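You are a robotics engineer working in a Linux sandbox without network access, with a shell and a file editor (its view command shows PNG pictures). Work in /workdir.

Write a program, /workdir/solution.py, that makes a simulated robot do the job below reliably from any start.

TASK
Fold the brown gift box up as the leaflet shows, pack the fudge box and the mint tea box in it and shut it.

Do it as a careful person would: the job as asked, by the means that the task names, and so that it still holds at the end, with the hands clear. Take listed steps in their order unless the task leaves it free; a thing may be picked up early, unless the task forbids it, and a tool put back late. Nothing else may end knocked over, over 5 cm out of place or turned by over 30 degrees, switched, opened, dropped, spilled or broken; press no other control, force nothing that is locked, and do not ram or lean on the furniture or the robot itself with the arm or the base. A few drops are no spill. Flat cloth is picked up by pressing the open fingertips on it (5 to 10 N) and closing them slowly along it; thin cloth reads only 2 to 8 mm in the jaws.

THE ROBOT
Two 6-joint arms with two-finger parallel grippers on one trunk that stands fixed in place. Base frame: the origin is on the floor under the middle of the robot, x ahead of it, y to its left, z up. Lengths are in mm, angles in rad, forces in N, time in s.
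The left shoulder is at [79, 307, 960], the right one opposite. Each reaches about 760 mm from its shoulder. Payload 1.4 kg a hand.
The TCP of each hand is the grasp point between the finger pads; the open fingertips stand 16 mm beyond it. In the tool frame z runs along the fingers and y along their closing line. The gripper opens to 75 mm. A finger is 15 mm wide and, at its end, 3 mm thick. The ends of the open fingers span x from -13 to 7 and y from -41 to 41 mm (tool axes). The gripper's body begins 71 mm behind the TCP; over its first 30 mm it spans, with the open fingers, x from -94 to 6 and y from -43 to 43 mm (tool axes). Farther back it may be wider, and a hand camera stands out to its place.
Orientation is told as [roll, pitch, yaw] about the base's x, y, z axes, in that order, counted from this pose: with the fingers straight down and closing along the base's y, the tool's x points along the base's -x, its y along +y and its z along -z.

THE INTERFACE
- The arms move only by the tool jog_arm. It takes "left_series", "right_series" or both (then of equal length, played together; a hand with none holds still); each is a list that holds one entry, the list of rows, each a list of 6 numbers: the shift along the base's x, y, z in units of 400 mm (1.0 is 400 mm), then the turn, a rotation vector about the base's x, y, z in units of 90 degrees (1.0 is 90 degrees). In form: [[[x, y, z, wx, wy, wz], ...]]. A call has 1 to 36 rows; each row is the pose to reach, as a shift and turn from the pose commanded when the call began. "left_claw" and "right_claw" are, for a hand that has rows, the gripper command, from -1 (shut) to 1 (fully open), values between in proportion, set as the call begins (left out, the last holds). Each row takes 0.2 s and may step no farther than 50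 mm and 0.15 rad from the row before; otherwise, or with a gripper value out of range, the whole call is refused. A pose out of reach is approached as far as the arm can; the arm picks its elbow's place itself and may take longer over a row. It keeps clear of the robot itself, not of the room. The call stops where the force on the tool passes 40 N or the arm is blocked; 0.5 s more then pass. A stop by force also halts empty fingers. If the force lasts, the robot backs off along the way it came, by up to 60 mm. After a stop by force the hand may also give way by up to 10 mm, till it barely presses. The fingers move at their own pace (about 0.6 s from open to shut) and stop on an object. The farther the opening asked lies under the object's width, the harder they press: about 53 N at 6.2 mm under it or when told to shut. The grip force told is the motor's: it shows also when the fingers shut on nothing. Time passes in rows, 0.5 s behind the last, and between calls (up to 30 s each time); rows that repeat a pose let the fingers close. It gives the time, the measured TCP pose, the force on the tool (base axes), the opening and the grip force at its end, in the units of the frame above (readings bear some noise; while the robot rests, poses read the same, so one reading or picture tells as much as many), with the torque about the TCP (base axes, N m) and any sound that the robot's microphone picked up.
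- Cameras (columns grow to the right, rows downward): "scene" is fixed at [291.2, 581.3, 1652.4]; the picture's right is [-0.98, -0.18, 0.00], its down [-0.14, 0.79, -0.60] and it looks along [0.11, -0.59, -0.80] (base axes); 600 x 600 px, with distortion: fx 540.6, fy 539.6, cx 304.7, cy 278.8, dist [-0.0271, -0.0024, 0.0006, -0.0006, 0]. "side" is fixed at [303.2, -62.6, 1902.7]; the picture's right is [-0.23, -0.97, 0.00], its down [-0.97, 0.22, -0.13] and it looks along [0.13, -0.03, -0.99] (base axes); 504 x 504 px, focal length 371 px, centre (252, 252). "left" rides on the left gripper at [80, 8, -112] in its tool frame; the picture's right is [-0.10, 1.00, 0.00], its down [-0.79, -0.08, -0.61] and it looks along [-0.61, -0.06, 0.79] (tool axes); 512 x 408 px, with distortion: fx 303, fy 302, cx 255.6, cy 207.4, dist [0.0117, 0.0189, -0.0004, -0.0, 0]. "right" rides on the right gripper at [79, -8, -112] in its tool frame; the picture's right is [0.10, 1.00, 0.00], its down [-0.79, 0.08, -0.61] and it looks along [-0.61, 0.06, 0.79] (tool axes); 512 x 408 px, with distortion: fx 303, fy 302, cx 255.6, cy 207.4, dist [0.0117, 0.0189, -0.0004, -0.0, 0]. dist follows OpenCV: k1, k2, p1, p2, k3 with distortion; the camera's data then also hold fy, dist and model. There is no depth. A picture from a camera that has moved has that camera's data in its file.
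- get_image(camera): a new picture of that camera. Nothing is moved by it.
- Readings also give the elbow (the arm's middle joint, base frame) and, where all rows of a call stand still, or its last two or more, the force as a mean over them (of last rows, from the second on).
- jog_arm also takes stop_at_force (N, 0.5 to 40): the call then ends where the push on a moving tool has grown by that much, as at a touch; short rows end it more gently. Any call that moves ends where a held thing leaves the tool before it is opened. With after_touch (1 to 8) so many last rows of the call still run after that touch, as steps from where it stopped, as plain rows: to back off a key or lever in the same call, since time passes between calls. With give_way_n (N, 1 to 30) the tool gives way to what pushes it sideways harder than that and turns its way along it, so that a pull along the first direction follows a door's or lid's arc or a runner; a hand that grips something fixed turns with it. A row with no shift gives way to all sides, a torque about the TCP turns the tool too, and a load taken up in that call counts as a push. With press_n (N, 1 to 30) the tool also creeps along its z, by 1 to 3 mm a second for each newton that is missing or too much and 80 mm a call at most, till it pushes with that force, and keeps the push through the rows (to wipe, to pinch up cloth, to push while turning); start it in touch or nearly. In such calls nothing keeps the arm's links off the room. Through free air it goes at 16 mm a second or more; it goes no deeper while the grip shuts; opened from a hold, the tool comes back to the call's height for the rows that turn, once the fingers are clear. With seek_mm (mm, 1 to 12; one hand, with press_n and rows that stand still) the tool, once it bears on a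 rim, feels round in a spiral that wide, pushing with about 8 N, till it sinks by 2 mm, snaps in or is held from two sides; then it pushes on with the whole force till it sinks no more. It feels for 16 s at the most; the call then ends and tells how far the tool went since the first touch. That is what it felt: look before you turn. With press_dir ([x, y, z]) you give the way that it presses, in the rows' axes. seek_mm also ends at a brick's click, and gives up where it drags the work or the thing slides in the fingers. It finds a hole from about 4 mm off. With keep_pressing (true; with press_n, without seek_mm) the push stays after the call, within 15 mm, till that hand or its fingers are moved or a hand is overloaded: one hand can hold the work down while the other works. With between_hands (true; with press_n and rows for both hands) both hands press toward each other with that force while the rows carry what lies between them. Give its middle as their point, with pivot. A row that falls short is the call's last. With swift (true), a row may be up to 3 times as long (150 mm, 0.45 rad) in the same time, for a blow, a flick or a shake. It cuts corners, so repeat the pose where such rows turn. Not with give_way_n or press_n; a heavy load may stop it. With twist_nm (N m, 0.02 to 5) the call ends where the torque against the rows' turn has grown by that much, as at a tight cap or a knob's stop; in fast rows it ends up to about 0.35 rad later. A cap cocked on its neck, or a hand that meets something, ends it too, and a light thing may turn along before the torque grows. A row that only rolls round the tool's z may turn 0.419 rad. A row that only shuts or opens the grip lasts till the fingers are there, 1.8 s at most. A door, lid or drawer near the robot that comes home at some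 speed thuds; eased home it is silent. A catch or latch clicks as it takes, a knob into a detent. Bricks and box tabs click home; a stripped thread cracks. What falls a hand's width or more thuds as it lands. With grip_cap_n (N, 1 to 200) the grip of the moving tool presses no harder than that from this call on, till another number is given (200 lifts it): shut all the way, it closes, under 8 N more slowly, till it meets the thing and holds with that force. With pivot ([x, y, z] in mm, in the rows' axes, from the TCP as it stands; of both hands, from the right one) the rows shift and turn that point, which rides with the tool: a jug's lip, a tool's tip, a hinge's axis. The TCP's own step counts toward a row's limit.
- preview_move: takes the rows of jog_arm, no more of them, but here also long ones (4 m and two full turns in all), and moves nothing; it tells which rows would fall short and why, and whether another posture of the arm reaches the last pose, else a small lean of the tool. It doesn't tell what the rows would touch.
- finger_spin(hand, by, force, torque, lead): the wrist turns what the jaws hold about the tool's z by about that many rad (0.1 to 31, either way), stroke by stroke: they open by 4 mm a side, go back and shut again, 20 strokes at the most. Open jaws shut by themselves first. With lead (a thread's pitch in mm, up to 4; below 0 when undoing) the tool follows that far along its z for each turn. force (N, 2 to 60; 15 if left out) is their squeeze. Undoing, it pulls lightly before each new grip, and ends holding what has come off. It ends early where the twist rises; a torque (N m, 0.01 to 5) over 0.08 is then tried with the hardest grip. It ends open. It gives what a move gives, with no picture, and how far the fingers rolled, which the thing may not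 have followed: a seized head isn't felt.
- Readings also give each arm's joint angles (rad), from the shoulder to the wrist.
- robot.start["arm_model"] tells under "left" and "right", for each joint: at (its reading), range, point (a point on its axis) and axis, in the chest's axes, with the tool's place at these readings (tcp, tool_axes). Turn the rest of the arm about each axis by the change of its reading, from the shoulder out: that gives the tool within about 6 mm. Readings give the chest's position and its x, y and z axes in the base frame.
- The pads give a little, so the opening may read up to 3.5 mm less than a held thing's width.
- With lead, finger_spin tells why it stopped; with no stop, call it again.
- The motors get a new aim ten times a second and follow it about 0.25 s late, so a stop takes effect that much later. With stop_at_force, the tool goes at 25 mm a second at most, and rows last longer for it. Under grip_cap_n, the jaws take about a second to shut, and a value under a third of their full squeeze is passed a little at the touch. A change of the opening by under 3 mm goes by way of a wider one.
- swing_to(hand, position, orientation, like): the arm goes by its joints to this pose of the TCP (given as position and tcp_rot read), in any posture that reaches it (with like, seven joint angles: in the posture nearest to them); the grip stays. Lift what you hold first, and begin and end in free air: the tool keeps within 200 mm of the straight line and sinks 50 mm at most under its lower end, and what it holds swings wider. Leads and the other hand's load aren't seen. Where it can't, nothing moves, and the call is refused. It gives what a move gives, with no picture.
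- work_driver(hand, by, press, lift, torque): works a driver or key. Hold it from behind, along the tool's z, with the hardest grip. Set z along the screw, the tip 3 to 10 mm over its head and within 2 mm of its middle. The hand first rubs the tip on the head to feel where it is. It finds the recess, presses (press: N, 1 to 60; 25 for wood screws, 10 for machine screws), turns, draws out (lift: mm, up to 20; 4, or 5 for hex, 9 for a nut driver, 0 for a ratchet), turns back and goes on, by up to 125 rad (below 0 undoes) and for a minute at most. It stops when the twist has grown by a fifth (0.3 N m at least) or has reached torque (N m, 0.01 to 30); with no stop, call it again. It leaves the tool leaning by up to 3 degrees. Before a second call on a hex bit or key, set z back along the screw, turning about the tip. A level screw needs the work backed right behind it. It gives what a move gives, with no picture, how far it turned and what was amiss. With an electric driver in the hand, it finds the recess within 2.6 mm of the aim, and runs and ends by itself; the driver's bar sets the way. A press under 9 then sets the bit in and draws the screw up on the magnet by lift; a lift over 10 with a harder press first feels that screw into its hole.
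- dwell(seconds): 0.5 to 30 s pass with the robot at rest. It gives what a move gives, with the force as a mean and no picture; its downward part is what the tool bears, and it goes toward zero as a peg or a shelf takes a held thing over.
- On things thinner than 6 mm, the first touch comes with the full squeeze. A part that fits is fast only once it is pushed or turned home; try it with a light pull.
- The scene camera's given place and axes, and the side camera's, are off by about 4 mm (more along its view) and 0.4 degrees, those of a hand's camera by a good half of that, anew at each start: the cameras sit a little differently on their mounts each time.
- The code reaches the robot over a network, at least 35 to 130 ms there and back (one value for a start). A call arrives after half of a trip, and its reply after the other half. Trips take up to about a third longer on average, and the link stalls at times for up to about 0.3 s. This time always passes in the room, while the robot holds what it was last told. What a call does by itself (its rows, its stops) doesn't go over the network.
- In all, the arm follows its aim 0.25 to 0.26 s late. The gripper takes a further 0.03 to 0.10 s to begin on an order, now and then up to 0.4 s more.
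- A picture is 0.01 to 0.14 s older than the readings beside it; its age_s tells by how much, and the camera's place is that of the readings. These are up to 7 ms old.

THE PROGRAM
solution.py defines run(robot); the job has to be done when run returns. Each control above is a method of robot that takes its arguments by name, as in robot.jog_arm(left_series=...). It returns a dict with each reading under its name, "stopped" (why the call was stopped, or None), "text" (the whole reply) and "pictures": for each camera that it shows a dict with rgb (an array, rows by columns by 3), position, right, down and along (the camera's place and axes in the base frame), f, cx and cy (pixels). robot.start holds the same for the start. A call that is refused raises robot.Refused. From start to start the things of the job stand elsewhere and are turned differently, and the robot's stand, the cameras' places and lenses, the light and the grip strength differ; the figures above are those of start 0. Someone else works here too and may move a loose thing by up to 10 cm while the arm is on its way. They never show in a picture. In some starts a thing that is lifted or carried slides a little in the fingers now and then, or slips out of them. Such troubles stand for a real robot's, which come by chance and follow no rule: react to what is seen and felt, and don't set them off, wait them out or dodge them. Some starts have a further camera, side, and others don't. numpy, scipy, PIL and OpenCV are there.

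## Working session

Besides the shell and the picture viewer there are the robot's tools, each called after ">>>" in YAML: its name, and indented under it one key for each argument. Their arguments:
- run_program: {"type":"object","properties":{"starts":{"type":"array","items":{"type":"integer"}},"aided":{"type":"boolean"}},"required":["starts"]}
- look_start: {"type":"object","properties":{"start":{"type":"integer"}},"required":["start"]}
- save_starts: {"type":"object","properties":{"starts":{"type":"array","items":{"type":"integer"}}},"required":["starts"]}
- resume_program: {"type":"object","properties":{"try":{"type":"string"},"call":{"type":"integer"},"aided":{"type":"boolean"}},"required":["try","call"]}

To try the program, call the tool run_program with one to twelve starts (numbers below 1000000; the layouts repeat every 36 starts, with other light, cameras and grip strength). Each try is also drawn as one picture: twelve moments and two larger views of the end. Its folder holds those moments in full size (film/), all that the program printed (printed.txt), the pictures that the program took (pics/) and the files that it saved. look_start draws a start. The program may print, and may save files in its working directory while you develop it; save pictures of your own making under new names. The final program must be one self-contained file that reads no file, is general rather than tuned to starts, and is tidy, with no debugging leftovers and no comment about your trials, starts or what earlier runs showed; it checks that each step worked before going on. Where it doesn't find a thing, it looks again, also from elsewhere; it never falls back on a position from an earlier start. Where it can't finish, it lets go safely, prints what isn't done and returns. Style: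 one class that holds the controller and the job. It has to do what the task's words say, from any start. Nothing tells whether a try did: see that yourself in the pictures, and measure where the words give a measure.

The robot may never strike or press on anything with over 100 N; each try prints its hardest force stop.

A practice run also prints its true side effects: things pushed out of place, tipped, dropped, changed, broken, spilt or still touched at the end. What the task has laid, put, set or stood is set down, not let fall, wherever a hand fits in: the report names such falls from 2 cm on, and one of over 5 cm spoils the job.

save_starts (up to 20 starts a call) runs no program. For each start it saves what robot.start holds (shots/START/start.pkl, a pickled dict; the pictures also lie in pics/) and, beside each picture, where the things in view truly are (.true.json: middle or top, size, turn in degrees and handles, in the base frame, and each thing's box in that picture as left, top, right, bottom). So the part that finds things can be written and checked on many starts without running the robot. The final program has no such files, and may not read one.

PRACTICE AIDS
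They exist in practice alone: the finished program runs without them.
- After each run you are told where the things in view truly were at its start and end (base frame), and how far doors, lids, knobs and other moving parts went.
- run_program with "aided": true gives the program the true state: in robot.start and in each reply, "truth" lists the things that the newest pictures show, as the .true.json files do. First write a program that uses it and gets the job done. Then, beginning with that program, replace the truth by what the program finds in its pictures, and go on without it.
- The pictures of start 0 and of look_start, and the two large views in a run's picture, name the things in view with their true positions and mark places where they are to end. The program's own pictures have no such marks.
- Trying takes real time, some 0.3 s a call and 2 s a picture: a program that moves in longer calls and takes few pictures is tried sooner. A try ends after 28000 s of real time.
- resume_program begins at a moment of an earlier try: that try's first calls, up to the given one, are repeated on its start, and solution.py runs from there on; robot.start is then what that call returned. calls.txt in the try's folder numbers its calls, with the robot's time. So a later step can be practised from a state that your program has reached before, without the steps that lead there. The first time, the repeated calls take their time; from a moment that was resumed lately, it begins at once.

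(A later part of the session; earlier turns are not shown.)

```bash
cd /workdir && cat src/c_eye.py
```

```text
    # ------------------------------------------------------------------ the cameras

    def look(self, name):
        """A new picture with its camera's true place, and what its colours say about each pixel."""
        picture = self.robot.get_image(camera=name)['pictures'][name]
        axes = Rotation.from_matrix(np.c_[picture['right'], picture['down'], picture['along']]).as_matrix()
        view = SimpleNamespace(
            name=name, position=np.array(picture['position']), axes=axes, centre=vec(picture['cx'], picture['cy']),
            focal=vec(picture['f'], picture.get('fy', picture['f'])), lens=picture.get('dist', np.zeros(5)))
        if name in HANDS:
            view.joints = self.joints(name)
            tip, axes = self.chain(name, self.motors(name))[:2]
            view.tip, view.tool, _ = self.true_pose(name)
            view.position = view.tip + view.tool @ (axes.T @ (view.position - tip) + self.arms[name].camera_shift)
            view.axes = view.tool @ axes.T @ view.axes
        else:
            view.tip = view.position
            view = self.shifted(view, self.fixed[name])
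        red, green, blue = np.log(cv2.GaussianBlur(picture['rgb'].astype(np.float32), (0, 0), 0.7) + 4).transpose(2, 0, 1)
        warm, light, tint = red - blue, (red + green + blue) / 3, green - red
        view.clear = self.clear_of_arms(view, light.shape)
        if name not in self.tones:
            seen = view.clear & self.draw(view, [self.rectangle(300, 750, -450, 450)], light.shape)
            seen &= light > np.percentile(light[seen], 35) if seen.any() else False
            grey = seen & (warm < np.percentile(warm[seen], 15) + 0.15) if seen.any() else view.clear
            self.tones[name] = [np.median(layer[grey]) for layer in (warm, light, tint)]
        warm, view.light, view.tint = (layer - tone for layer, tone in zip((warm, light, tint), self.tones[name]))
        view.warm = warm + 0.55 * np.clip(view.light, -0.9, 0)
        lit = view.clear & (view.light > -1.15)
        view.card = np.clip((view.warm - 0.22) / 0.14, -1, 1) * lit
        return view

    @staticmethod
    def shifted(view, change):
        """The view after its hand, or a fixed camera, has shifted and turned a little."""
        view, spin = copy(view), expm(change[3:])
        view.position = view.tip + change[:3] + spin @ (view.position - view.tip)
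        view.axes = spin @ view.axes
        return view

    @staticmethod
    def project(view, points):
        """Pixels of points, and their depths."""
        seen = (points - view.position) @ view.axes
        depth = seen[..., 2]
        flat = seen[..., :2] / np.maximum(depth, 5)[..., None]
        square = np.minimum((flat ** 2).sum(-1, keepdims=True), 1.5)
        flat = flat * (1 + square * (view.lens[0] + square * view.lens[1]))
        return flat * view.focal + view.centre, depth

    @staticmethod
    def rectangle(x0, x1, y0, y1):
        return np.array([(x0, y0, TABLE), (x1, y0, TABLE), (x1, y1, TABLE), (x0, y1, TABLE)], float)

    def draw(self, view, polygons, shape=None):
        """The pixels that these polygons cover."""
        mask = np.zeros(view.card.shape if shape is None else shape, np.uint8)
        for polygon in polygons:
            if np.linalg.norm(polygon[2] - polygon[0]) > 400:
                polygon = np.linspace(polygon, np.roll(polygon, -1, 0), 20, False, axis=1).reshape(-1, 3)
            pixels, depth = self.project(view, polygon)
            if (depth > 10).sum() > 2:
                cv2.fillPoly(mask, [np.round(pixels[depth > 10] * 8).astype(np.int32)], 1, shift=3)
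        return mask > 0

    def clear_of_arms(self, view, shape):
        """The pixels that the robot's trunk, arms and fingers leave free."""
        mask = np.zeros(shape, np.uint8)

        def cover(solid):
            pixels, depth = self.project(view, solid)
            if (depth > 10).sum() > 2:
                cv2.fillConvexPoly(mask, cv2.convexHull(pixels[depth > 10].astype(np.int32)), 1)

        cover(np.array([(x, y, z) for x in (-120, 25, 152) for y in range(-450, 451, 60) for z in TRUNK]))
        for hand in HANDS:
            tip, axes, _ = self.true_pose(hand)
            _, _, axis, point = self.chain(hand, self.joints(hand))
            solids = [np.r_[FINGER * (1, 0, 1), FINGER][[0, 1, 2, k, 6, 7, 8, 9, k + 7, 13]] * (1, s, 1)
                      + (0, s * self.gap(hand) / 2, 0) for s in (1, -1) for k in (2, 3, 4, 5)]
            solids.append(np.array([(x, y, z) for x in (-94, 6) for y in (-46, 46) for z in (-85, -115)]))
            for solid in solids:
                cover(tip + solid @ axes.T)
            if hand == view.name:
                continue
            wrist, camera = tip + axes @ vec(-44, 0, -125), tip + axes @ vec(80, 0, -128)
            elbow = point[2] + 55 * unit(np.cross(point[3] - point[2], axis[2]) * np.sign(axis[2] @ np.cross(
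                point[2] - point[1], point[3] - point[2])))
            for start, end, radius in ((point[0], point[1], 60), (point[1], point[2], 48), (point[2], elbow, 52),
                                       (elbow, point[3], 42), (point[3], wrist, 42), (wrist, camera, 12),
                                       (camera, camera, 26), (point[4], point[4] + 40 * SIDE[hand] * axis[4], 42)):
                for pixel, depth in zip(*self.project(view, np.linspace(start, end, 10))):
                    if depth > radius:
                        cv2.circle(mask, tuple(map(int, pixel)), int(view.focal[0] * radius / depth), 1, -1)
        return cv2.dilate(mask, np.ones((11, 11) if view.name in HANDS else (5, 5))) == 0

    def from_above(self, view, layer, height=0.0):
        """A picture's layer as a map of the plane at this height over the table."""
        pixels, depth = self.project(view, np.dstack([MAP_X, MAP_Y, np.full_like(MAP_X, TABLE + height)]))
        pixels = np.where(depth[..., None] > 20, pixels, -9).astype(np.float32)
        return cv2.remap(layer.astype(np.float32), pixels[..., 0], pixels[..., 1], cv2.INTER_LINEAR)

    @staticmethod
    def search(evidence, outlines, margin, yaws):
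        """The x, y and yaw at which a shape, with a margin of something else round it, fits a map best."""
        half = int(max(np.abs(outline).max() for outline in outlines) * 1.1 / CELL) + margin + 2
        best = -np.inf, None
        for yaw in yaws:
            inside = np.zeros((2 * half + 1,) * 2, np.uint8)
            for outline in outlines:
                cells = (outline[:, :2] @ turn('z', yaw)[:2, :2].T)[:, ::-1] / CELL + half
                cv2.fillPoly(inside, [np.round(cells * 8).astype(np.int32)], 1, shift=3)
            around = cv2.dilate(inside, np.ones((2 * margin + 1,) * 2)) - inside
            kernel = (inside / inside.sum() - around / max(around.sum(), 1)).astype(np.float32) / 2
            score = cv2.filter2D(evidence.astype(np.float32), -1, kernel, borderType=cv2.BORDER_CONSTANT)
            cell = np.unravel_index(score.argmax(), score.shape)
            if score[cell] > best[0]:
                best = score[cell], vec(MAP_X[cell], MAP_Y[cell], yaw)
        return best

    @staticmethod
    def climb(score, x, steps, rounds=4):
        """Pattern search for the best score, with steps that halve."""
        best = score(x)
        for steps in (np.diag(steps) / 2 ** k for k in range(rounds)):
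            for _ in range(12):
                before = best
                for step in np.r_[steps, -steps]:
                    value = score(x + step)
                    if value > best:
                        best, x = value, x + step
                if best == before:
                    break
        return x

    def find_edges(self, view, polygons, reach):
        """Points along the polygons' outline, and how far off the edge of card lies from each."""
        corners = np.vstack(polygons)
        offsets = np.cumsum([0] + [len(polygon) for polygon in polygons])
        following = np.concatenate([np.roll(np.arange(a, b), -1) for a, b in zip(offsets, offsets[1:])])
        counts = (np.linalg.norm(corners[following] - corners, axis=1) // 6).astype(int)
        first = np.repeat(np.arange(len(corners)), counts)
        share = np.concatenate([(np.arange(n) + 0.5) / n for n in counts if n])[:, None]
        blend = np.zeros((len(first), len(corners)))
        np.put_along_axis(blend, np.c_[first, following[first]], np.c_[1 - share, share], 1)
        pixels, depth = self.project(view, blend @ corners)
        along = self.project(view, blend @ corners + 0.01 * (corners[following] - corners)[first])[0] - pixels
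        normal = along[:, ::-1] * (1, -1) / (np.linalg.norm(along, axis=1, keepdims=True) + 1e-9)

        def sample(layer, distances, outside=0.0):
            spots = pixels[:, None] + normal[:, None] * np.asarray(distances)[:, None]
            return map_coordinates(layer.astype(np.float32), [spots[..., 1], spots[..., 0]], order=1, cval=outside)

        covered = self.draw(view, polygons)
        normal *= np.sign(sample(covered, [-2.5]) - sample(covered, [2.5]))
        keep = (depth > 40) & (sample(covered, [2.5, 5]).max(1) < 0.1) & (sample(view.clear, [-4, 0, 4]).min(1) > 0.9)
        blend, pixels, normal = blend[keep], pixels[keep], normal[keep]
        distances = np.arange(-reach - 3, reach + 3.1, 0.5)
        card, warm, light, clear = (sample(layer, distances) for layer in (view.card, view.warm, view.light, view.clear))
        inner, outer = slice(4, -8), slice(8, -4)
        score = (np.minimum(warm[:, inner], 0.5) - np.maximum(warm[:, outer], 0)) * 3
        score += np.clip(light[:, inner] - light[:, outer], 0, 0.6) * 1.5
        score *= (card[:, :-12] > 0.2) & (card[:, 12:] < 0.1) & (clear[:, :-12] > 0.9) & (clear[:, 12:] > 0.9)
        distances = distances[6:-6]
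        peak = score.max(1, keepdims=True, initial=0)
        weight = np.clip(score - 0.6 * peak, 0, None) * (np.abs(distances - distances[score.argmax(1)][:, None]) < 2)
        offset = (weight * distances).sum(1) / (weight.sum(1) + 1e-9)
        return blend, normal, (pixels * normal).sum(1) + offset, peak[:, 0] > 0.35

    def match(self, scene, x, spread, reaches, slack=None):
        """Fits x so that each outline in scene(x), a list of (view, polygons), lies on the edges seen.

        Gives x, what the pictures tell about it (inverse covariance) and the share of the outline found.
        """
        count = len(x)
        slack = [1e-3] * len(scene(x)) if slack is None else slack
        prior = np.diag(np.r_[spread, np.repeat(slack, 2)] ** -2.0)
        start, change = x, np.zeros(len(prior))
        for reach in reaches:
            edges = [self.find_edges(view, polygons, reach) for view, polygons in scene(x)]
            found = np.concatenate([edge[3] for edge in edges])

            def misses(x):
                return np.concatenate([(self.project(view, blend @ np.vstack(polygons))[0] * normal).sum(1) - target
                                       for (view, polygons), (blend, normal, target, _) in zip(scene(x), edges)])

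            miss = misses(x)
            slope = np.zeros((len(miss), len(prior)))
            slope[:, :count] = np.array([(misses(x + step) - miss) / step.sum() for step in np.diag(spread) / 100]).T
            rows = np.cumsum([0] + [len(edge[3]) for edge in edges])
            for i, edge in enumerate(edges):
                slope[rows[i]:rows[i + 1], count + 2 * i:count + 2 * i + 2] = edge[1]
            miss = miss - slope[:, :count] @ change[:count]
            for i in range(6):
                weight = 0.3 * found / (1 + ((miss + slope @ change) / max(reach / (2 + i), 0.7)) ** 2)
                told = slope.T @ (slope * weight[:, None])
                change = -np.linalg.solve(told + prior, slope.T @ (weight * miss))
            x = start + change[:count]
        hits = found & (np.abs(miss + slope @ change) < 1.5)
        return x, told[:count, :count], hits.sum() / (len(hits) + 15)

    # ------------------------------------------------------------------ the things on the table

    def panels(self, box=None, angles=None, level=1.5):
        """The outlines of the box's panels in the base frame; level is the depth within the card."""
        x, y, yaw = self.box if box is None else box
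        angles = {**self.angles, **(angles or {})}
        frames, outlines = {None: (turn('z', yaw), vec(x, y, TABLE + 1.5))}, []
        for name, (parent, point, axis, outline) in PANELS.items():
            rotation, shift = frames[parent]
            fold, point = expm(vec(*axis, 0) * np.radians(angles[name])), vec(*point, 0)
            frames[name] = rotation, shift = rotation @ fold, shift + rotation @ (point - fold @ point)
            outlines.append(np.c_[outline, np.full(len(outline), level - 1.5)] @ rotation.T + shift)
        return outlines

    def find_blank(self, views):
        """Finds the flat blank and gives how sure that is."""
        weights = [0.4 if view.name in HANDS else 1.0 for view in views]
        maps = [weight * self.from_above(view, view.card * (view.warm < 0.66)) for weight, view in zip(weights, views)]
        evidence = sum(maps) / np.maximum(sum(np.abs(layer) for layer in maps), 0.4)
        flat = [np.array(panel[3], float) for panel in PANELS.values()]
        score, box = self.search(evidence, flat, 4, np.arange(-180, 180, 5))
        self.box, _, _ = self.match(lambda box: [(view, self.panels(box, level=3)) for view in views], box,
                                    vec(20, 20, 5), (8, 5, 3, 3), [30 if view.name in HANDS else 3 for view in views])
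        return score

    def align_fixed(self, views):
        """Sets each fixed camera so that it sees the flat blank where it is taken to be."""
        flat = self.panels(level=3)
        for view in views:
            change, _, support = self.match(lambda x: [(self.shifted(view, x), flat)], np.zeros(6),
                                            vec(5, 5, 5, 0.008, 0.008, 0.008), (8, 5, 3, 3))
            if support > 0.3:
                self.fixed[view.name] = self.fixed[view.name] + change

    def learn_errors(self, view, sightings):
        """Learns from a hand's picture of the flat blank how its readings are off. Gives whether it fitted."""
        arm, flat = self.arms[view.name], self.panels(level=3)
        _, _, jacobian, effect = self.error_model(view.name, view.joints)
        play = jacobian @ jacobian.T * np.radians(0.2) ** 2 + np.diag(vec(0.5, 0.5, 0.5, 0.002, 0.002, 0.002) ** 2)
        doubt = effect @ arm.doubt @ effect.T + play
        spread, change = np.sqrt(np.diag(doubt)), np.zeros(6)
        if spread[3:].max() > 0.015:
            def overlap(x):
                inside = self.draw(self.shifted(view, x), flat)
                return 2 * view.card[inside].sum() - view.card[cv2.dilate(np.uint8(inside), np.ones((21, 21))) > 0].sum()

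            change = self.climb(overlap, change, spread, 3)
        change, told, support = self.match(lambda x: [(self.shifted(view, x), flat)], change, 2 * spread, (14, 8, 5, 3, 3))
        if support < 0.6:
            return False
        sightings.append((effect, effect @ arm.errors + change, np.linalg.solve(np.eye(6) + told @ play, told)))
        trust = np.ones(len(sightings))
        for _ in range(8):
            arm.doubt = np.linalg.inv(np.diag(HIDDEN ** -2.0) + sum(
                share * effect.T @ weight @ effect for share, (effect, _, weight) in zip(trust, sightings)))
            arm.errors = arm.doubt @ sum(
                share * effect.T @ weight @ seen for share, (effect, seen, weight) in zip(trust, sightings))
            trust = [1 / (1 + (seen - effect @ arm.errors) @ weight @ (seen - effect @ arm.errors) / 15)
                     for effect, seen, weight in sightings]
        return trust[-1] > 0.3

    def learn_fingertips(self, hand, views):
        """Finds where the camera sits against the open fingertips, from their corners in its pictures."""
        view, arm = views[-1], self.arms[hand]
        light = np.percentile([other.light for other in views], 70, axis=0).astype(np.float32)
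        corners = np.array([(APEX[0], s * (self.gap(hand) / 2 + APEX[1]), 0) for s in (1, -1)]) @ view.tool.T + view.tip
        seen = []
        for x, y in self.project(view, corners)[0].astype(int):
            window = cv2.resize(np.exp(light[y - 22:y + 22, x - 22:x + 22]), None, fx=4, fy=4, interpolation=cv2.INTER_CUBIC)
            dark = window < (np.median(window[:30]) + np.percentile(window[-30:], 10)) / 2
            labels = cv2.connectedComponents(np.uint8(dark))[1]
            rows, columns = np.nonzero(labels == np.bincount(labels[-1], labels[-1] > 0).argmax())
            top = rows < rows.min() + 8
            seen.append(vec(columns[top].mean(), rows[top].mean()) / 4 + (x - 22.375, y - 22.375))

        def miss(shift):
            return (self.project(view, corners - view.tool @ shift)[0] - seen).ravel()

        slope = np.array([miss(step) - miss(np.zeros(3)) for step in np.eye(3)]).T
        shift = -np.linalg.solve(slope.T @ slope + 0.1 * np.eye(3), slope.T @ miss(np.zeros(3)))
        if np.abs(shift).max() < 7 and np.abs(miss(shift)).max() < 2.5:
            arm.camera_shift = arm.camera_shift + shift
            arm.errors[15:18] -= shift

    def map_room(self, views):
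        """Finds the table's edges, and the left front corner and the turn of the leaflet that stands on it."""
        seen = [self.from_above(view, view.clear) > 0.99 for view in views]
        grey = sum(self.from_above(view, (view.card < -0.3) * 2.0 - 1) * mask for view, mask in zip(views, seen))
        grey = np.clip(grey / np.maximum(sum(seen), 1), -0.6, 0.6) - 0.05
        grey[self.footprint(self.panels(), 10)] = 0.5

        def best_run(profile):
            total = np.r_[0, np.cumsum(profile)]
            return np.unravel_index(np.triu(total[None] - total[:, None]).argmax(), (len(total),) * 2)

        front, back = best_run(grey[:, np.abs(MAP_Y[0]) < 350].sum(1))
        right, left = best_run(grey[front:front + int(350 / CELL)].sum(0))
        self.table = MAP_X[front, 0], MAP_X[back - 1, 0], MAP_Y[0, right], MAP_Y[0, left - 1]

        rises, counts = np.zeros_like(MAP_X), np.zeros_like(MAP_X)
        for view in views:
            paper = self.from_above(view, view.light + 0.5 * view.warm)
            usable = self.from_above(view, view.clear & (view.card < 0.7)) > 0.99
            usable = usable[:-3] & usable[3:]
            rises[1:-2] += (np.clip(paper[3:] - paper[:-3], 0, 0.35) - 0.12) * usable
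            counts[1:-2] += usable
        rises = np.where(MAP_X > self.table[0] + 250, rises / (counts + 0.5), -0.1)
        rises[self.footprint(self.panels(), 0)] = -0.1
        strip = np.array([(-4, LEAFLET[0] / 2), (4, LEAFLET[0] / 2), (4, -LEAFLET[0] / 2), (-4, -LEAFLET[0] / 2)])
        _, (x, y, yaw) = self.search(rises, [strip], 0, np.arange(-35, 35, 1.5))
        self.leaflet = vec(x - sin(yaw) * LEAFLET[0] / 2, y + cos(yaw) * LEAFLET[0] / 2, yaw)

    @staticmethod
    def footprint(polygons, margin):
        """The map's cells under these polygons or within the margin of them."""
        mask = np.zeros(MAP_X.shape, np.uint8)
        for polygon in polygons:
            cells = (polygon[:, 1::-1] - (MAP_Y[0, 0], MAP_X[0, 0])) / CELL
            cv2.fillPoly(mask, [np.round(cells * 8).astype(np.int32)], 1, shift=3)
        return cv2.distanceTransform(1 - mask, cv2.DIST_L2, 3) * CELL <= margin

    def leaflet_faces(self):
        """The leaflet's foot and its leaning board."""
        width, depth, height = LEAFLET
        foot = np.array([(0, 0, 0), (depth, 0, 0), (depth, -width, 0), (0, -width, 0)])
        board = np.array([(0, 0, 0), (0.53 * height, 0, height), (0.53 * height, -width, height), (0, -width, 0)])
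        return [face @ turn('z', self.leaflet[2]).T + (*self.leaflet[:2], TABLE) for face in (foot, board)]

    def look_at_table(self, names=None):
        """Pictures in which only what has the bare table behind it counts."""
        views = [self.look(name) for name in names or (*HANDS, *self.fixed)]
        for view in views:
            size = np.ones((13, 13) if view.name in HANDS else (5, 5))
            bare = self.draw(view, [self.rectangle(*self.table)]) & ~self.draw(view, self.leaflet_faces())
            view.clear &= cv2.erode(np.uint8(bare), size) > 0
            view.card = view.card * view.clear * (view.tint > -0.45)
        return views

    def measure(self, *hinges, by=None, views=None):
        """Measures where the box stands, as one hand sees it if that is named, and the angles of these hinges.

        Gives the share of the box's outline that was found.
        """
        views = views or self.look_at_table()

        def outlines(x):
            return self.panels(x[:3], dict(zip(hinges, x[3:])))

        def overlap(x):
            polygons = outlines(x)
            return sum(view.card[self.draw(view, polygons)].sum() / (3 if view.name in HANDS else 1) for view in views)

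        x = np.r_[self.box, [self.angles[name] for name in hinges]]
        x = self.climb(overlap, x, np.r_[16, 16, 4, [16] * len(hinges)], 3)
        x, _, support = self.match(lambda x: [(view, polygons) for polygons in [outlines(x)] for view in views], x,
                                   np.r_[5, 5, 2, [6] * len(hinges)], (5, 3, 3),
                                   [0.5 if view.name == by else 3.0 if view.name in HANDS else 0.7 for view in views])
        self.box = x[:3]
        self.angles.update(zip(hinges, x[3:]))
        return support
```

```bash
cd /workdir && cat tools/build.py tools/devtail.py tools/chk.py tools/show.py tools/p.sh /tmp/d.py; cat exp/h4.py exp/h5.py exp/g3.py
```

```text
"""build.py EXPERIMENT [RUN_DIR_PREFIX MARK] -> solution.py (dev)"""
import sys,glob,pickle,zlib,base64
src=''.join(open(f).read() for f in sorted(glob.glob('/workdir/src/[a-y]_*.py')))
res=None
if len(sys.argv)>2:
    d=sorted(glob.glob(f'/workdir/runs/{sys.argv[2]}*'))[0]
    m=pickle.load(open(d+'/log.pkl','rb'))['marks'][sys.argv[3]]
    res=base64.b64encode(zlib.compress(pickle.dumps(m))).decode(); print('resume',d.split('/')[-1],'call',m[0])
out=src+open('/workdir/tools/devtail.py').read()+f'\nRESUME = {res!r}\n'+open(f'/workdir/exp/{sys.argv[1]}.py').read()
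compile(out,'s','exec'); open('/workdir/solution.py','w').write(out)

# ======== development harness
import pickle, base64, traceback, zlib
np.set_printoptions(suppress=True, precision=1, linewidth=200)
class Tap:
    def __init__(s, robot, n=0):
        s.r = robot; s.start = robot.start; s.n = n; s.log = []; s.truth = {}; s.note(robot.start); s.job = None
    def note(s, rep):
        for t in rep.get('truth') or []: s.truth[t['name'].replace('brown gift box ', '')] = t
    def __getattr__(s, name):
        def call(**kw):
            rep = getattr(s.r, name)(**kw); s.n += 1; s.note(rep)
            slim = dict(rep); slim['pictures'] = {k: {a: b for a, b in p.items() if a != 'rgb'} for k, p in (rep.get('pictures') or {}).items()}
            s.log.append((s.n, name, kw, slim, s.job.state() if name == 'get_image' else None))
            if name != 'get_image':
                extra = [l for l in rep['text'].split('\n') if l.strip() and not any(k in l for k in ('time_s', '_position', 'tcp_rot', 'ft_force', '_moment', 'finger_gap', 'gripper_force', 'joint angles', '_elbow', 'joints allow', 'chest ', 'stops so far', 'mean', 'head pan'))]
                if extra: print(f'   #{s.n} NOTE', str(extra)[:300])
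            return rep
        return call
def short(n): return ''.join(w[0].upper() if w in HANDS else w[:2] for w in n.split())
class Dev(GiftBoxPacker):
    marks = {}; unsure = False
    def state(s): return pickle.dumps({k: v for k, v in s.__dict__.items() if k not in ('robot', 'reading', 'views')} | {'reading': {k: v for k, v in s.reading.items() if k not in ('pictures', 'truth', 'arm_model')}})
    def mark(s, name):
        s.marks[name] = (s.robot.n, s.state(), dict(s.robot.truth)); print(f'== {name} call {s.robot.n} t={s.reading["time_s"]:.0f}', s.true())
    def true(s):
        T = s.robot.truth; b = T.get('brown gift box')
        return ' '.join(f"{short(n)}={t['now']:.0f}" for n, t in sorted(T.items()) if 'now' in t and abs(t['now']) > 1.5) + (f" box{[int(x) for x in b['centre']]}{b['yaw'] + 90:.0f}/{b['tilt']}" if b else '')
    def say(s, tag='', hands=HANDS):
        out = []
        for h in hands:
            tip, R, _ = s.true_pose(h); t2, R2, _ = s.true_pose(h, s.arms[h].aim); m = turn('z', -s.box[2]) * vec(1, SIDE[h], 1)[:, None]
            out.append(f"{h[0].upper()}{s.place_of(h).round().astype(int)} e{(m @ (tip - t2)).round().astype(int)} a{np.degrees(np.linalg.norm(logm(R @ R2.T))):.0f} F{(m @ s.reading[h + '_ft_force']).round().astype(int)} g{s.gap(h):.1f}")
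        print(f'#{s.robot.n}', tag, ' '.join(out), '|', s.true())
    def trace(s, tag): s.say(tag, [h for h in HANDS if s.arms[h].push[2] > -10 and s.place_of(h)[1] < 290] or HANDS)
    def measure(s, *hinges, **kw):
        b = s.box.copy(); sup = GiftBoxPacker.measure(s, *hinges, **kw)
        print(f'#{s.robot.n} EST {sup:.2f} {s.box} d{s.box - b}', ' '.join(f'{short(n)}={s.angles[n]:.0f}' for n in hinges), '|', s.true()); return sup
    est = measure
    def snap(s, *names):
        for n in names: s.robot.get_image(camera=n) if n in HANDS or n in s.fixed else None
def run(robot):
    if RESUME:
        n, st, T = pickle.loads(zlib.decompress(base64.b64decode(RESUME)))
        g = Dev.__new__(Dev); g.__dict__.update(pickle.loads(st)); g.robot = Tap(robot, n); g.robot.truth = T | g.robot.truth
    else:
        g = Dev(Tap(robot))
    g.robot.job = g
    for a in g.arms.values(): a.__dict__.setdefault('rise', 0.0)
    try: experiment(g)
    except Exception: print(traceback.format_exc()[-700:]); g.say('died')
    finally:
        pickle.dump(dict(log=g.robot.log, marks=g.marks, end=g.state()), open('log.pkl', 'wb'))
"""offline clearance checks and drawings"""
from dev import *
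from scipy.spatial import cKDTree, ConvexHull
vec,tool,turn,cos,sin,unit=S.vec,S.tool,S.turn,S.cos,S.sin,S.unit
def hullpts(P,d=4):
    H=ConvexHull(P,qhull_options='QJ'); out=[]
    for t in H.simplices:
        a,b,c=P[t]; n=int(max(np.linalg.norm(b-a),np.linalg.norm(c-a),np.linalg.norm(c-b))/d)+1
        i,j=np.meshgrid(np.arange(n+1),np.arange(n+1)); m=i+j<=n
        out.append(a+np.outer(i[m]/n,b-a)+np.outer(j[m]/n,c-a))
    return np.unique(np.round(np.vstack(out)/2)*2,axis=0)
F=S.FINGER
FS=[np.r_[F*(1,0,1),F][[0,1,2,k,6,7,8,9,k+7,13]] for k in (2,)]+[np.array([(x,y*t,z) for x,t,z in ((7,12,-40),(-42,12,-40),(-66,17,-57),(-94,22,-66),(-94,22,-87),(7,22,-87)) for y in (0,1)],float)]
FS[0]=np.array([(x,y*t,z) for x,t,z in ((7,3,0),(-8,3,0),(-42,12,-40),(7,12,-40)) for y in (0,1)],float)
FP=np.vstack([hullpts(f) for f in FS]); BODY=np.array([(x,y,z) for x in (-94,6) for y in (-43,43) for z in (-87,-112)],float); BP=hullpts(BODY,6)
def parts(g,hand,q,gap):
    tip,axes,_=g.true_pose(hand,q); _,_,axis,point=g.chain(hand,q); W=lambda P:tip+P@axes.T
    out={}
    for s,n in ((1,'f+'),(-1,'f-')):
        P=FP*(1,s,1)+(0,s*gap/2,0); far=P[:,2]<-14
        out[n]=(W(P[far]),0); out['tip'+n[1]]=(W(P[~far]),0)
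    out['body']=(W(BP),0)
    wrist,cam=W(vec(-44,0,-125)),W(vec(80,0,-128))
    elbow=point[2]+55*unit(np.cross(point[3]-point[2],axis[2])*np.sign(axis[2]@np.cross(point[2]-point[1],point[3]-point[2])))
    for n,a,b,r in (('upper',point[1],point[2],42),('fore',elbow,point[3],36),('j4',point[3],point[4],36),('wrist',point[4],W(vec(-44,0,-140)),33),('stalk',wrist,cam,5),('cam',cam,cam,16),('j5',point[4]-40*axis[4],point[4]+42*axis[4],35)):
        out[n]=(np.linspace(a,b,12),r)
    return out
def polypts(P,d=3):
    n=np.cross(P[1]-P[0],P[2]-P[0]); e1=unit(P[1]-P[0]); e2=unit(np.cross(n,e1)); Q=np.c_[(P-P[0])@e1,(P-P[0])@e2].astype(np.float32)
    G=np.array([(x,y) for x in np.arange(Q[:,0].min(),Q[:,0].max(),d) for y in np.arange(Q[:,1].min(),Q[:,1].max(),d) if cv2.pointPolygonTest(Q,(float(x),float(y)),False)>=0]).reshape(-1,2)
    return np.vstack([P[0]+np.outer(G[:,0],e1)+np.outer(G[:,1],e2),np.linspace(P,np.roll(P,-1,0),40).reshape(-1,3)])
def sh(n): return ''.join(w[0].upper() if w in S.HANDS else w[:2] for w in n.split())
LOC={}
def panelpts(g,angles):
    out={}
    for (n,pn),P in zip(S.PANELS.items(),g.panels(angles=angles)):
        O=np.c_[np.array(pn[3],float),np.zeros(len(P))]
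        if n not in LOC: LOC[n]=polypts(O)
        A=np.linalg.lstsq(np.c_[O[:,:2],np.ones(len(O))],P,rcond=None)[0]
        out[n]=np.c_[LOC[n][:,:2],np.ones(len(LOC[n]))]@A
    return out
def trunk(X): return np.linalg.norm(np.clip(np.c_[X[:,0]-150,np.abs(X[:,2]-825)-15,np.abs(X[:,1])-450],0,None),axis=1).min()
FRAMES=[]
def check(g,tag,poses,angles=None,lim=6,qs=None,draw=True):
    """poses: hand -> (pose, gap)"""
    msg=[];P={};Q={}
    for h,(pose,gap) in poses.items():
        q=qs[h] if qs else g.posture(h,*pose[:2])
        if q is None: msg.append(f'{h} UNREACHABLE'); continue
        L=g.arms[h].limits; m=np.degrees(np.minimum(q-L[:,0],L[:,1]-q)); msg.append(f'{h[0]} j{m.argmin()+1}:{m.min():.0f}')
        P[h]=parts(g,h,q,gap); Q[h]=(q,gap)
    pp={n:cKDTree(x) for n,x in panelpts(g,angles).items()}
    for h,ps in P.items():
        for n,(X,r) in ps.items():
            z=X[:,2].min()-r-740
            if z<lim and not (n[:3]=='tip' and z>-2.5): msg.append(f'{h[0]}.{n}/table {z:.0f}')
            for pn,T in pp.items():
                d=T.query(X,distance_upper_bound=r+lim+2)[0].min()-r-1.5
                if d<lim: msg.append(f'{h[0]}.{n}/{sh(pn)} {d:.0f}')
            d=trunk(X)-r
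            if d<30 and n not in('upper',): msg.append(f'{h[0]}.{n}/trunk {d:.0f}')
    if len(P)==2:
        best=min((cKDTree(X).query(Y)[0].min()-r-s,n,m) for n,(X,r) in P['left'].items() for m,(Y,s) in P['right'].items())
        if best[0]<50: msg.append(f'ARMS {best[1]}/{best[2]} {best[0]:.0f}')
    print(tag,'|',', '.join(msg))
    if draw: FRAMES.append((tag,g.box.copy(),g.panels(angles=angles),P))
def render(frames=None,views=((-60,25),),w=400,cols=4,span=620,path='/workdir/v/a.png'):
    ims=[]
    for tag,box,polys,P in frames or FRAMES:
        for az,el in views:
            d=turn('z',box[2]+az)@vec(cos(el),0,-sin(el)); r=unit(np.cross(d,(0,0,1))); up=np.cross(r,d); c=vec(box[0],box[1],830); k=w/span
            pr=lambda X:np.c_[(X-c)@r*k+w/2,w*.4-(X-c)@up*k]
            im=np.full((int(w*.75),w,3),235,np.uint8); items=[]
            for p in polys: items.append(((p.mean(0)-c)@d+(300 if p[:,2].max()<745 else 0),'p',p,None))
            for h,ps in P.items():
                for n,(X,rad) in ps.items():
                    if n in('upper',): continue
                    items.append(((X.mean(0)-c)@d,'s',X,(rad,(160,90,60) if h=='left' else (60,60,170))))
            for _,t,X,e in sorted(items,key=lambda x:-x[0]):
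                ov=im.copy()
                if t=='p': q=pr(X).astype(np.int32); cv2.fillPoly(ov,[q],(120,170,210)); col=(40,70,110)
                else:
                    q=pr(X); col=e[1]
                    if e[0]: q=(q[:,None]+e[0]*k*np.c_[np.cos(np.arange(0,6.3,.4)),np.sin(np.arange(0,6.3,.4))]).reshape(-1,2)
                    q=cv2.convexHull(q.astype(np.int32)); cv2.fillPoly(ov,[q],tuple(x+60 for x in col))
                im=cv2.addWeighted(im,.35,ov,.65,0); cv2.polylines(im,[q],True,col,1,cv2.LINE_AA)
            cv2.putText(im,tag,(4,14),0,.45,(0,0,0)); ims.append(im)
    sheet(ims,cols,path=path)

def watch(g,verbose=True,panels=True):
    """checks every call of a dry run: joint margins, trunk, other arm (aimed and commanded poses), panels"""
    play=g.play; gaps={h:g.gap(h) for h in S.HANDS}; g.calls=0; g.warn=[]
    def cmd(h,q,push): return q+push@g.true_pose(h,q)[2][:3]/S.STIFFNESS
    def thin(ps): return {n:(X if r else X[::4],r) for n,(X,r) in ps.items()}
    def p2(paths,gp=None,**o):
        gaps.update(gp or {}); n=len(next(iter(paths.values()))); worst={}; hit={}
        pp={k:cKDTree(x) for k,x in panelpts(g,None).items()} if panels else {}
        def note(k,d,w):
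            if d<worst.get(k,(1e9,))[0]: worst[k]=(d,w)
        for i in sorted({*range(0,n,2),n-1}):
            st={h:paths[h][i] if h in paths else (g.arms[h].aim,g.arms[h].push) for h in S.HANDS}
            for kind in ('aim','cmd'):
                if kind=='cmd' and not any(np.any(p) for _,p in st.values()): continue
                Q={h:q if kind=='aim' else cmd(h,q,p) for h,(q,p) in st.items()}; P={h:thin(parts(g,h,Q[h],gaps[h])) for h in Q}
                for h in paths:
                    L=g.arms[h].limits; m=np.degrees(np.minimum(Q[h]-L[:,0],L[:,1]-Q[h])); note('joint',m.min(),f'{h[0]}{m.argmin()+1}')
                    for nm,(X,r) in P[h].items():
                        if nm!='upper': note('trunk',trunk(X)-r,f'{h[0]}.{nm}/{kind}')
                        if kind=='aim':
                            if nm[:3]!='tip': note('table',X[:,2].min()-r-740,f'{h[0]}.{nm}')
                            for pn,T in pp.items():
                                d=T.query(X,distance_upper_bound=r+8)[0].min()-r-1.5
                                if d<3 and nm[:3]!='tip': hit[f'{h[0]}.{nm}/{sh(pn)}']=1
                A={h:(np.vstack([X for X,r in P[h].values()]),np.concatenate([[r]*len(X) for X,r in P[h].values()]),sum([[k]*len(X) for k,(X,r) in P[h].items()],[])) for h in P}
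                from scipy.spatial.distance import cdist
                D=cdist(A['left'][0],A['right'][0])-A['left'][1][:,None]-A['right'][1]; a,b=np.unravel_index(D.argmin(),D.shape); note('arms',D[a,b],f"{A['left'][2][a]}/{A['right'][2][b]}/{kind}")
        play(paths,gp,**o); g.calls+=1
        lim=dict(joint=8,trunk=32,table=4,arms=30); msg=[f'{k} {d:.0f} {w}' for k,(d,w) in worst.items() if d<lim[k]]+list(hit)
        if msg:
            fr=sys._getframe(1); names=[]
            while fr and len(names)<3:
                if fr.f_code.co_name not in('move','swing','<module>'): names.append(fr.f_code.co_name)
                fr=fr.f_back
            g.warn.append(msg)
            if verbose: print(f'call {g.calls}','<'.join(names[:2]),':',', '.join(msg))
    g.play=p2; g.measure=lambda *a,**k:1.0
    def frame(tag,angles=None): FRAMES.append((tag,g.box.copy(),g.panels(angles=angles),{h:parts(g,h,g.arms[h].aim,gaps[h]) for h in S.HANDS}))
    g.frame=frame; return g
def drawparts(g,v,im,hands=S.HANDS,k=1):
    for h in hands:
        for n,(X,r) in parts(g,h,g.joints(h),g.gap(h)).items():
            q,d=g.project(v,X)
            if d.min()<30: continue
            if r: q=(q[:,None]+(r*v.focal[0]/d)[:,None,None]*np.c_[np.cos(np.arange(0,6.3,.3)),np.sin(np.arange(0,6.3,.3))]).reshape(-1,2)
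            cv2.polylines(im,[cv2.convexHull((q*k).astype(np.int32))],True,(0,255,255),1,cv2.LINE_AA)
    return im

from scipy.spatial.distance import cdist
def cloud(g,h,pose,gap,cmd=False,q=None):
    q=g.posture(h,*pose[:2]) if q is None else q
    if q is None: return None
    if cmd: q=q+pose[2]@g.true_pose(h,q)[2][:3]/S.STIFFNESS
    L=g.arms[h].limits; ps={n:(X if r else X[::6],r) for n,(X,r) in parts(g,h,q,gap).items() if n!='upper'}
    return types.SimpleNamespace(q=q,X=np.vstack([X for X,r in ps.values()]),r=np.concatenate([[r]*len(X) for X,r in ps.values()]),n=np.array(sum([[k]*len(X) for k,(X,r) in ps.items()],[])),margin=np.degrees(np.minimum(q-L[:,0],L[:,1]-q)).min())
def apart(a,b): return (cdist(a.X,b.X)-a.r[:,None]-b.r).min()
def ctrunk(a): return (np.linalg.norm(np.clip(np.c_[a.X[:,0]-150,np.abs(a.X[:,2]-825)-15,np.abs(a.X[:,1])-450],0,None),axis=1)-a.r).min()
def ctable(a): m=~np.char.startswith(a.n,'tip'); return (a.X[m,2]-a.r[m]).min()-740
def cpanel(a,T,skiptip=False):
    m=~np.char.startswith(a.n,'tip') if skiptip else slice(None); return (T.query(a.X[m])[0]-a.r[m]).min()-1.5
"""show.py RUN regex cols width [zoom] : logged pictures with the model drawn on"""
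import sys,re; sys.path.insert(0,'/workdir/tools')
from chk import *
run=sys.argv[1]
if run=='last': run=sorted(glob.glob('/workdir/runs/*'))[-1].split('/')[-1]
L=loadlog(run); ims=[]; zoom=float(sys.argv[5]) if len(sys.argv)>5 else 1; ov=len(sys.argv)<7
E=[e for e in L['log'] if e[1]=='get_image']
for i,e in enumerate(E):
    if not re.search(sys.argv[2],f"{e[0]}_{e[2]['camera']}"): continue
    g,v=viewof(e); im=v.rgb[...,::-1].copy(); im=(255*(im/255.)**.8).astype(np.uint8); k=2
    im=cv2.resize(im,None,fx=k,fy=k,interpolation=cv2.INTER_CUBIC)
    nxt=next((x for x in E[i+1:] if x[0]>e[0] and not all(y[1]=='get_image' for y in L['log'] if e[0]<=y[0]<=x[0])),None)
    if ov:
        for P in g.panels(level=3):
            q,d=g.project(v,P)
            if d.min()>10: cv2.polylines(im,[np.round((q*k+(k-1)/2)*8).astype(np.int32)],True,(255,255,0),1,cv2.LINE_AA,3)
    H,W=im.shape[:2]
    c=(g.project(v,v.tip if v.name in S.HANDS else vec(g.box[0],g.box[1],780))[0]*k); w=W/zoom; h=w*.8
    x0=int(np.clip(c[0]-w/2,0,W-w)); y0=int(np.clip(c[1]-h/2,0,max(H-h,0))); im=im[y0:y0+int(h),x0:x0+int(w)]
    if v.name in S.HANDS: im=im[::-1,::-1]
    im=cv2.resize(im,(800,640)); cv2.putText(im,f'{e[0]} {v.name}',(6,30),0,1,(255,255,0),2); ims.append(im)
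sheet(ims,int(sys.argv[3]),int(sys.argv[4])); print(run,len(ims))
#!/bin/bash
# p.sh [from] [to] : printed lines of the newest run
d=$(ls -d /workdir/runs/* | tail -1); sed -n "${1:-1},${2:-30}p" $d/printed.txt | cut -c1-${3:-200}
import sys; sys.path.insert(0,'/workdir/tools')
from chk import *
def setup(box,angles={},verbose=True):
    g=watch(dry(14),verbose); g.box=vec(*box); g.angles.update(angles)
    g.gap=lambda h:67.; g.mark=g.say=g.snap=lambda *a:None
    g.hover(S.PARK); g.trace=lambda t:g.frame(str(t)); return g
def go(g,name):
    exec(open(f'/workdir/exp/{name}.py').read(),S.__dict__)
    try: S.experiment(g)
    except Exception as e: import traceback; print(traceback.format_exc()[-500:])
    print('frames',len(FRAMES),'secs',g.robot.rows*.2)
if __name__=='__main__':
    g=setup((353,30,23),{'front wall':20,'back wall':14}); go(g,sys.argv[1])
def holdit(g, o, force=15):
    g.move({o: g.at(o, (0, 120, 130), tool(36, 10, -90))}, gaps={o: 0})
    g.hold(o, (0, 45), tool(36, 10, -90), force, above=100)
def experiment(g):
    g.fold_front_wall()
    g.mark('front')
    g.fold_back_wall()
    g.park()
    g.measure()
    g.mark('back')
    for hand in HANDS:
        g.move({hand: g.at(hand, (0, 205, 90), tool(0, 25, 0))})
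        g.pinch_up(hand, (0, 175), (0, 238), tool(0, 25, 0), 48)
        g.angles[hand + ' inner wall'] = 20
        holdit(g, OTHER[hand])
        for wall in ('back', 'front'):
            g.fold_ear(hand, wall); g.angles[f'{hand} {wall} ear'] = 68
        if hand == 'left': g.park()
    g.mark('ears')
    g.raise_side('right')
    g.mark('raised')
    g.roll_side('right')
    g.snap('left', 'right', 'scene')
    g.park()
    g.mark('side')
def holdit(g, o, force=15):
    g.move({o: g.at(o, (0, 120, 130), tool(36, 10, -90))}, gaps={o: 0})
    g.hold(o, (0, 45), tool(36, 10, -90), force, above=100)
def experiment(g):
    g.fold_back_wall()
    g.park()
    g.measure()
    g.mark('back')
    for hand in HANDS:
        g.move({hand: g.at(hand, (0, 205, 90), tool(0, 25, 0))})
        g.pinch_up(hand, (0, 175), (0, 238), tool(0, 25, 0), 48)
        g.angles[hand + ' inner wall'] = 20
        holdit(g, OTHER[hand])
        for wall in ('back', 'front'):
            g.fold_ear(hand, wall); g.angles[f'{hand} {wall} ear'] = 68
        if hand == 'left': g.park()
    g.mark('ears')
    g.raise_side('right')
    g.mark('raised')
    g.roll_side('right')
    g.snap('left', 'right', 'scene')
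    g.park()
    g.mark('side')
def experiment(g):
    g.drag(vec(355, 40, 23), [(0, 190), (0, -190)]); g.park(); g.measure(); g.mark('pose1')
    g.move({'left': g.at('left', (-95, -65, 80), tool(18, 0, -90))})
    g.pinch_up('left', (-64, -65), (-128.7, -65), tool(18, 0, -90))
    g.angles['front wall'] = 20
    g.pinch_up('left', (64, 121), (125, 121), tool(0, 0, -90))
    g.angles['back wall'] = 15
    g.mark('lift1')
    g.fold_front_wall()
    g.mark('front')
    g.fold_back_wall()
    g.park()
    g.measure('front wall', 'back wall', 'lid', 'left back ear')
    g.mark('back')
```

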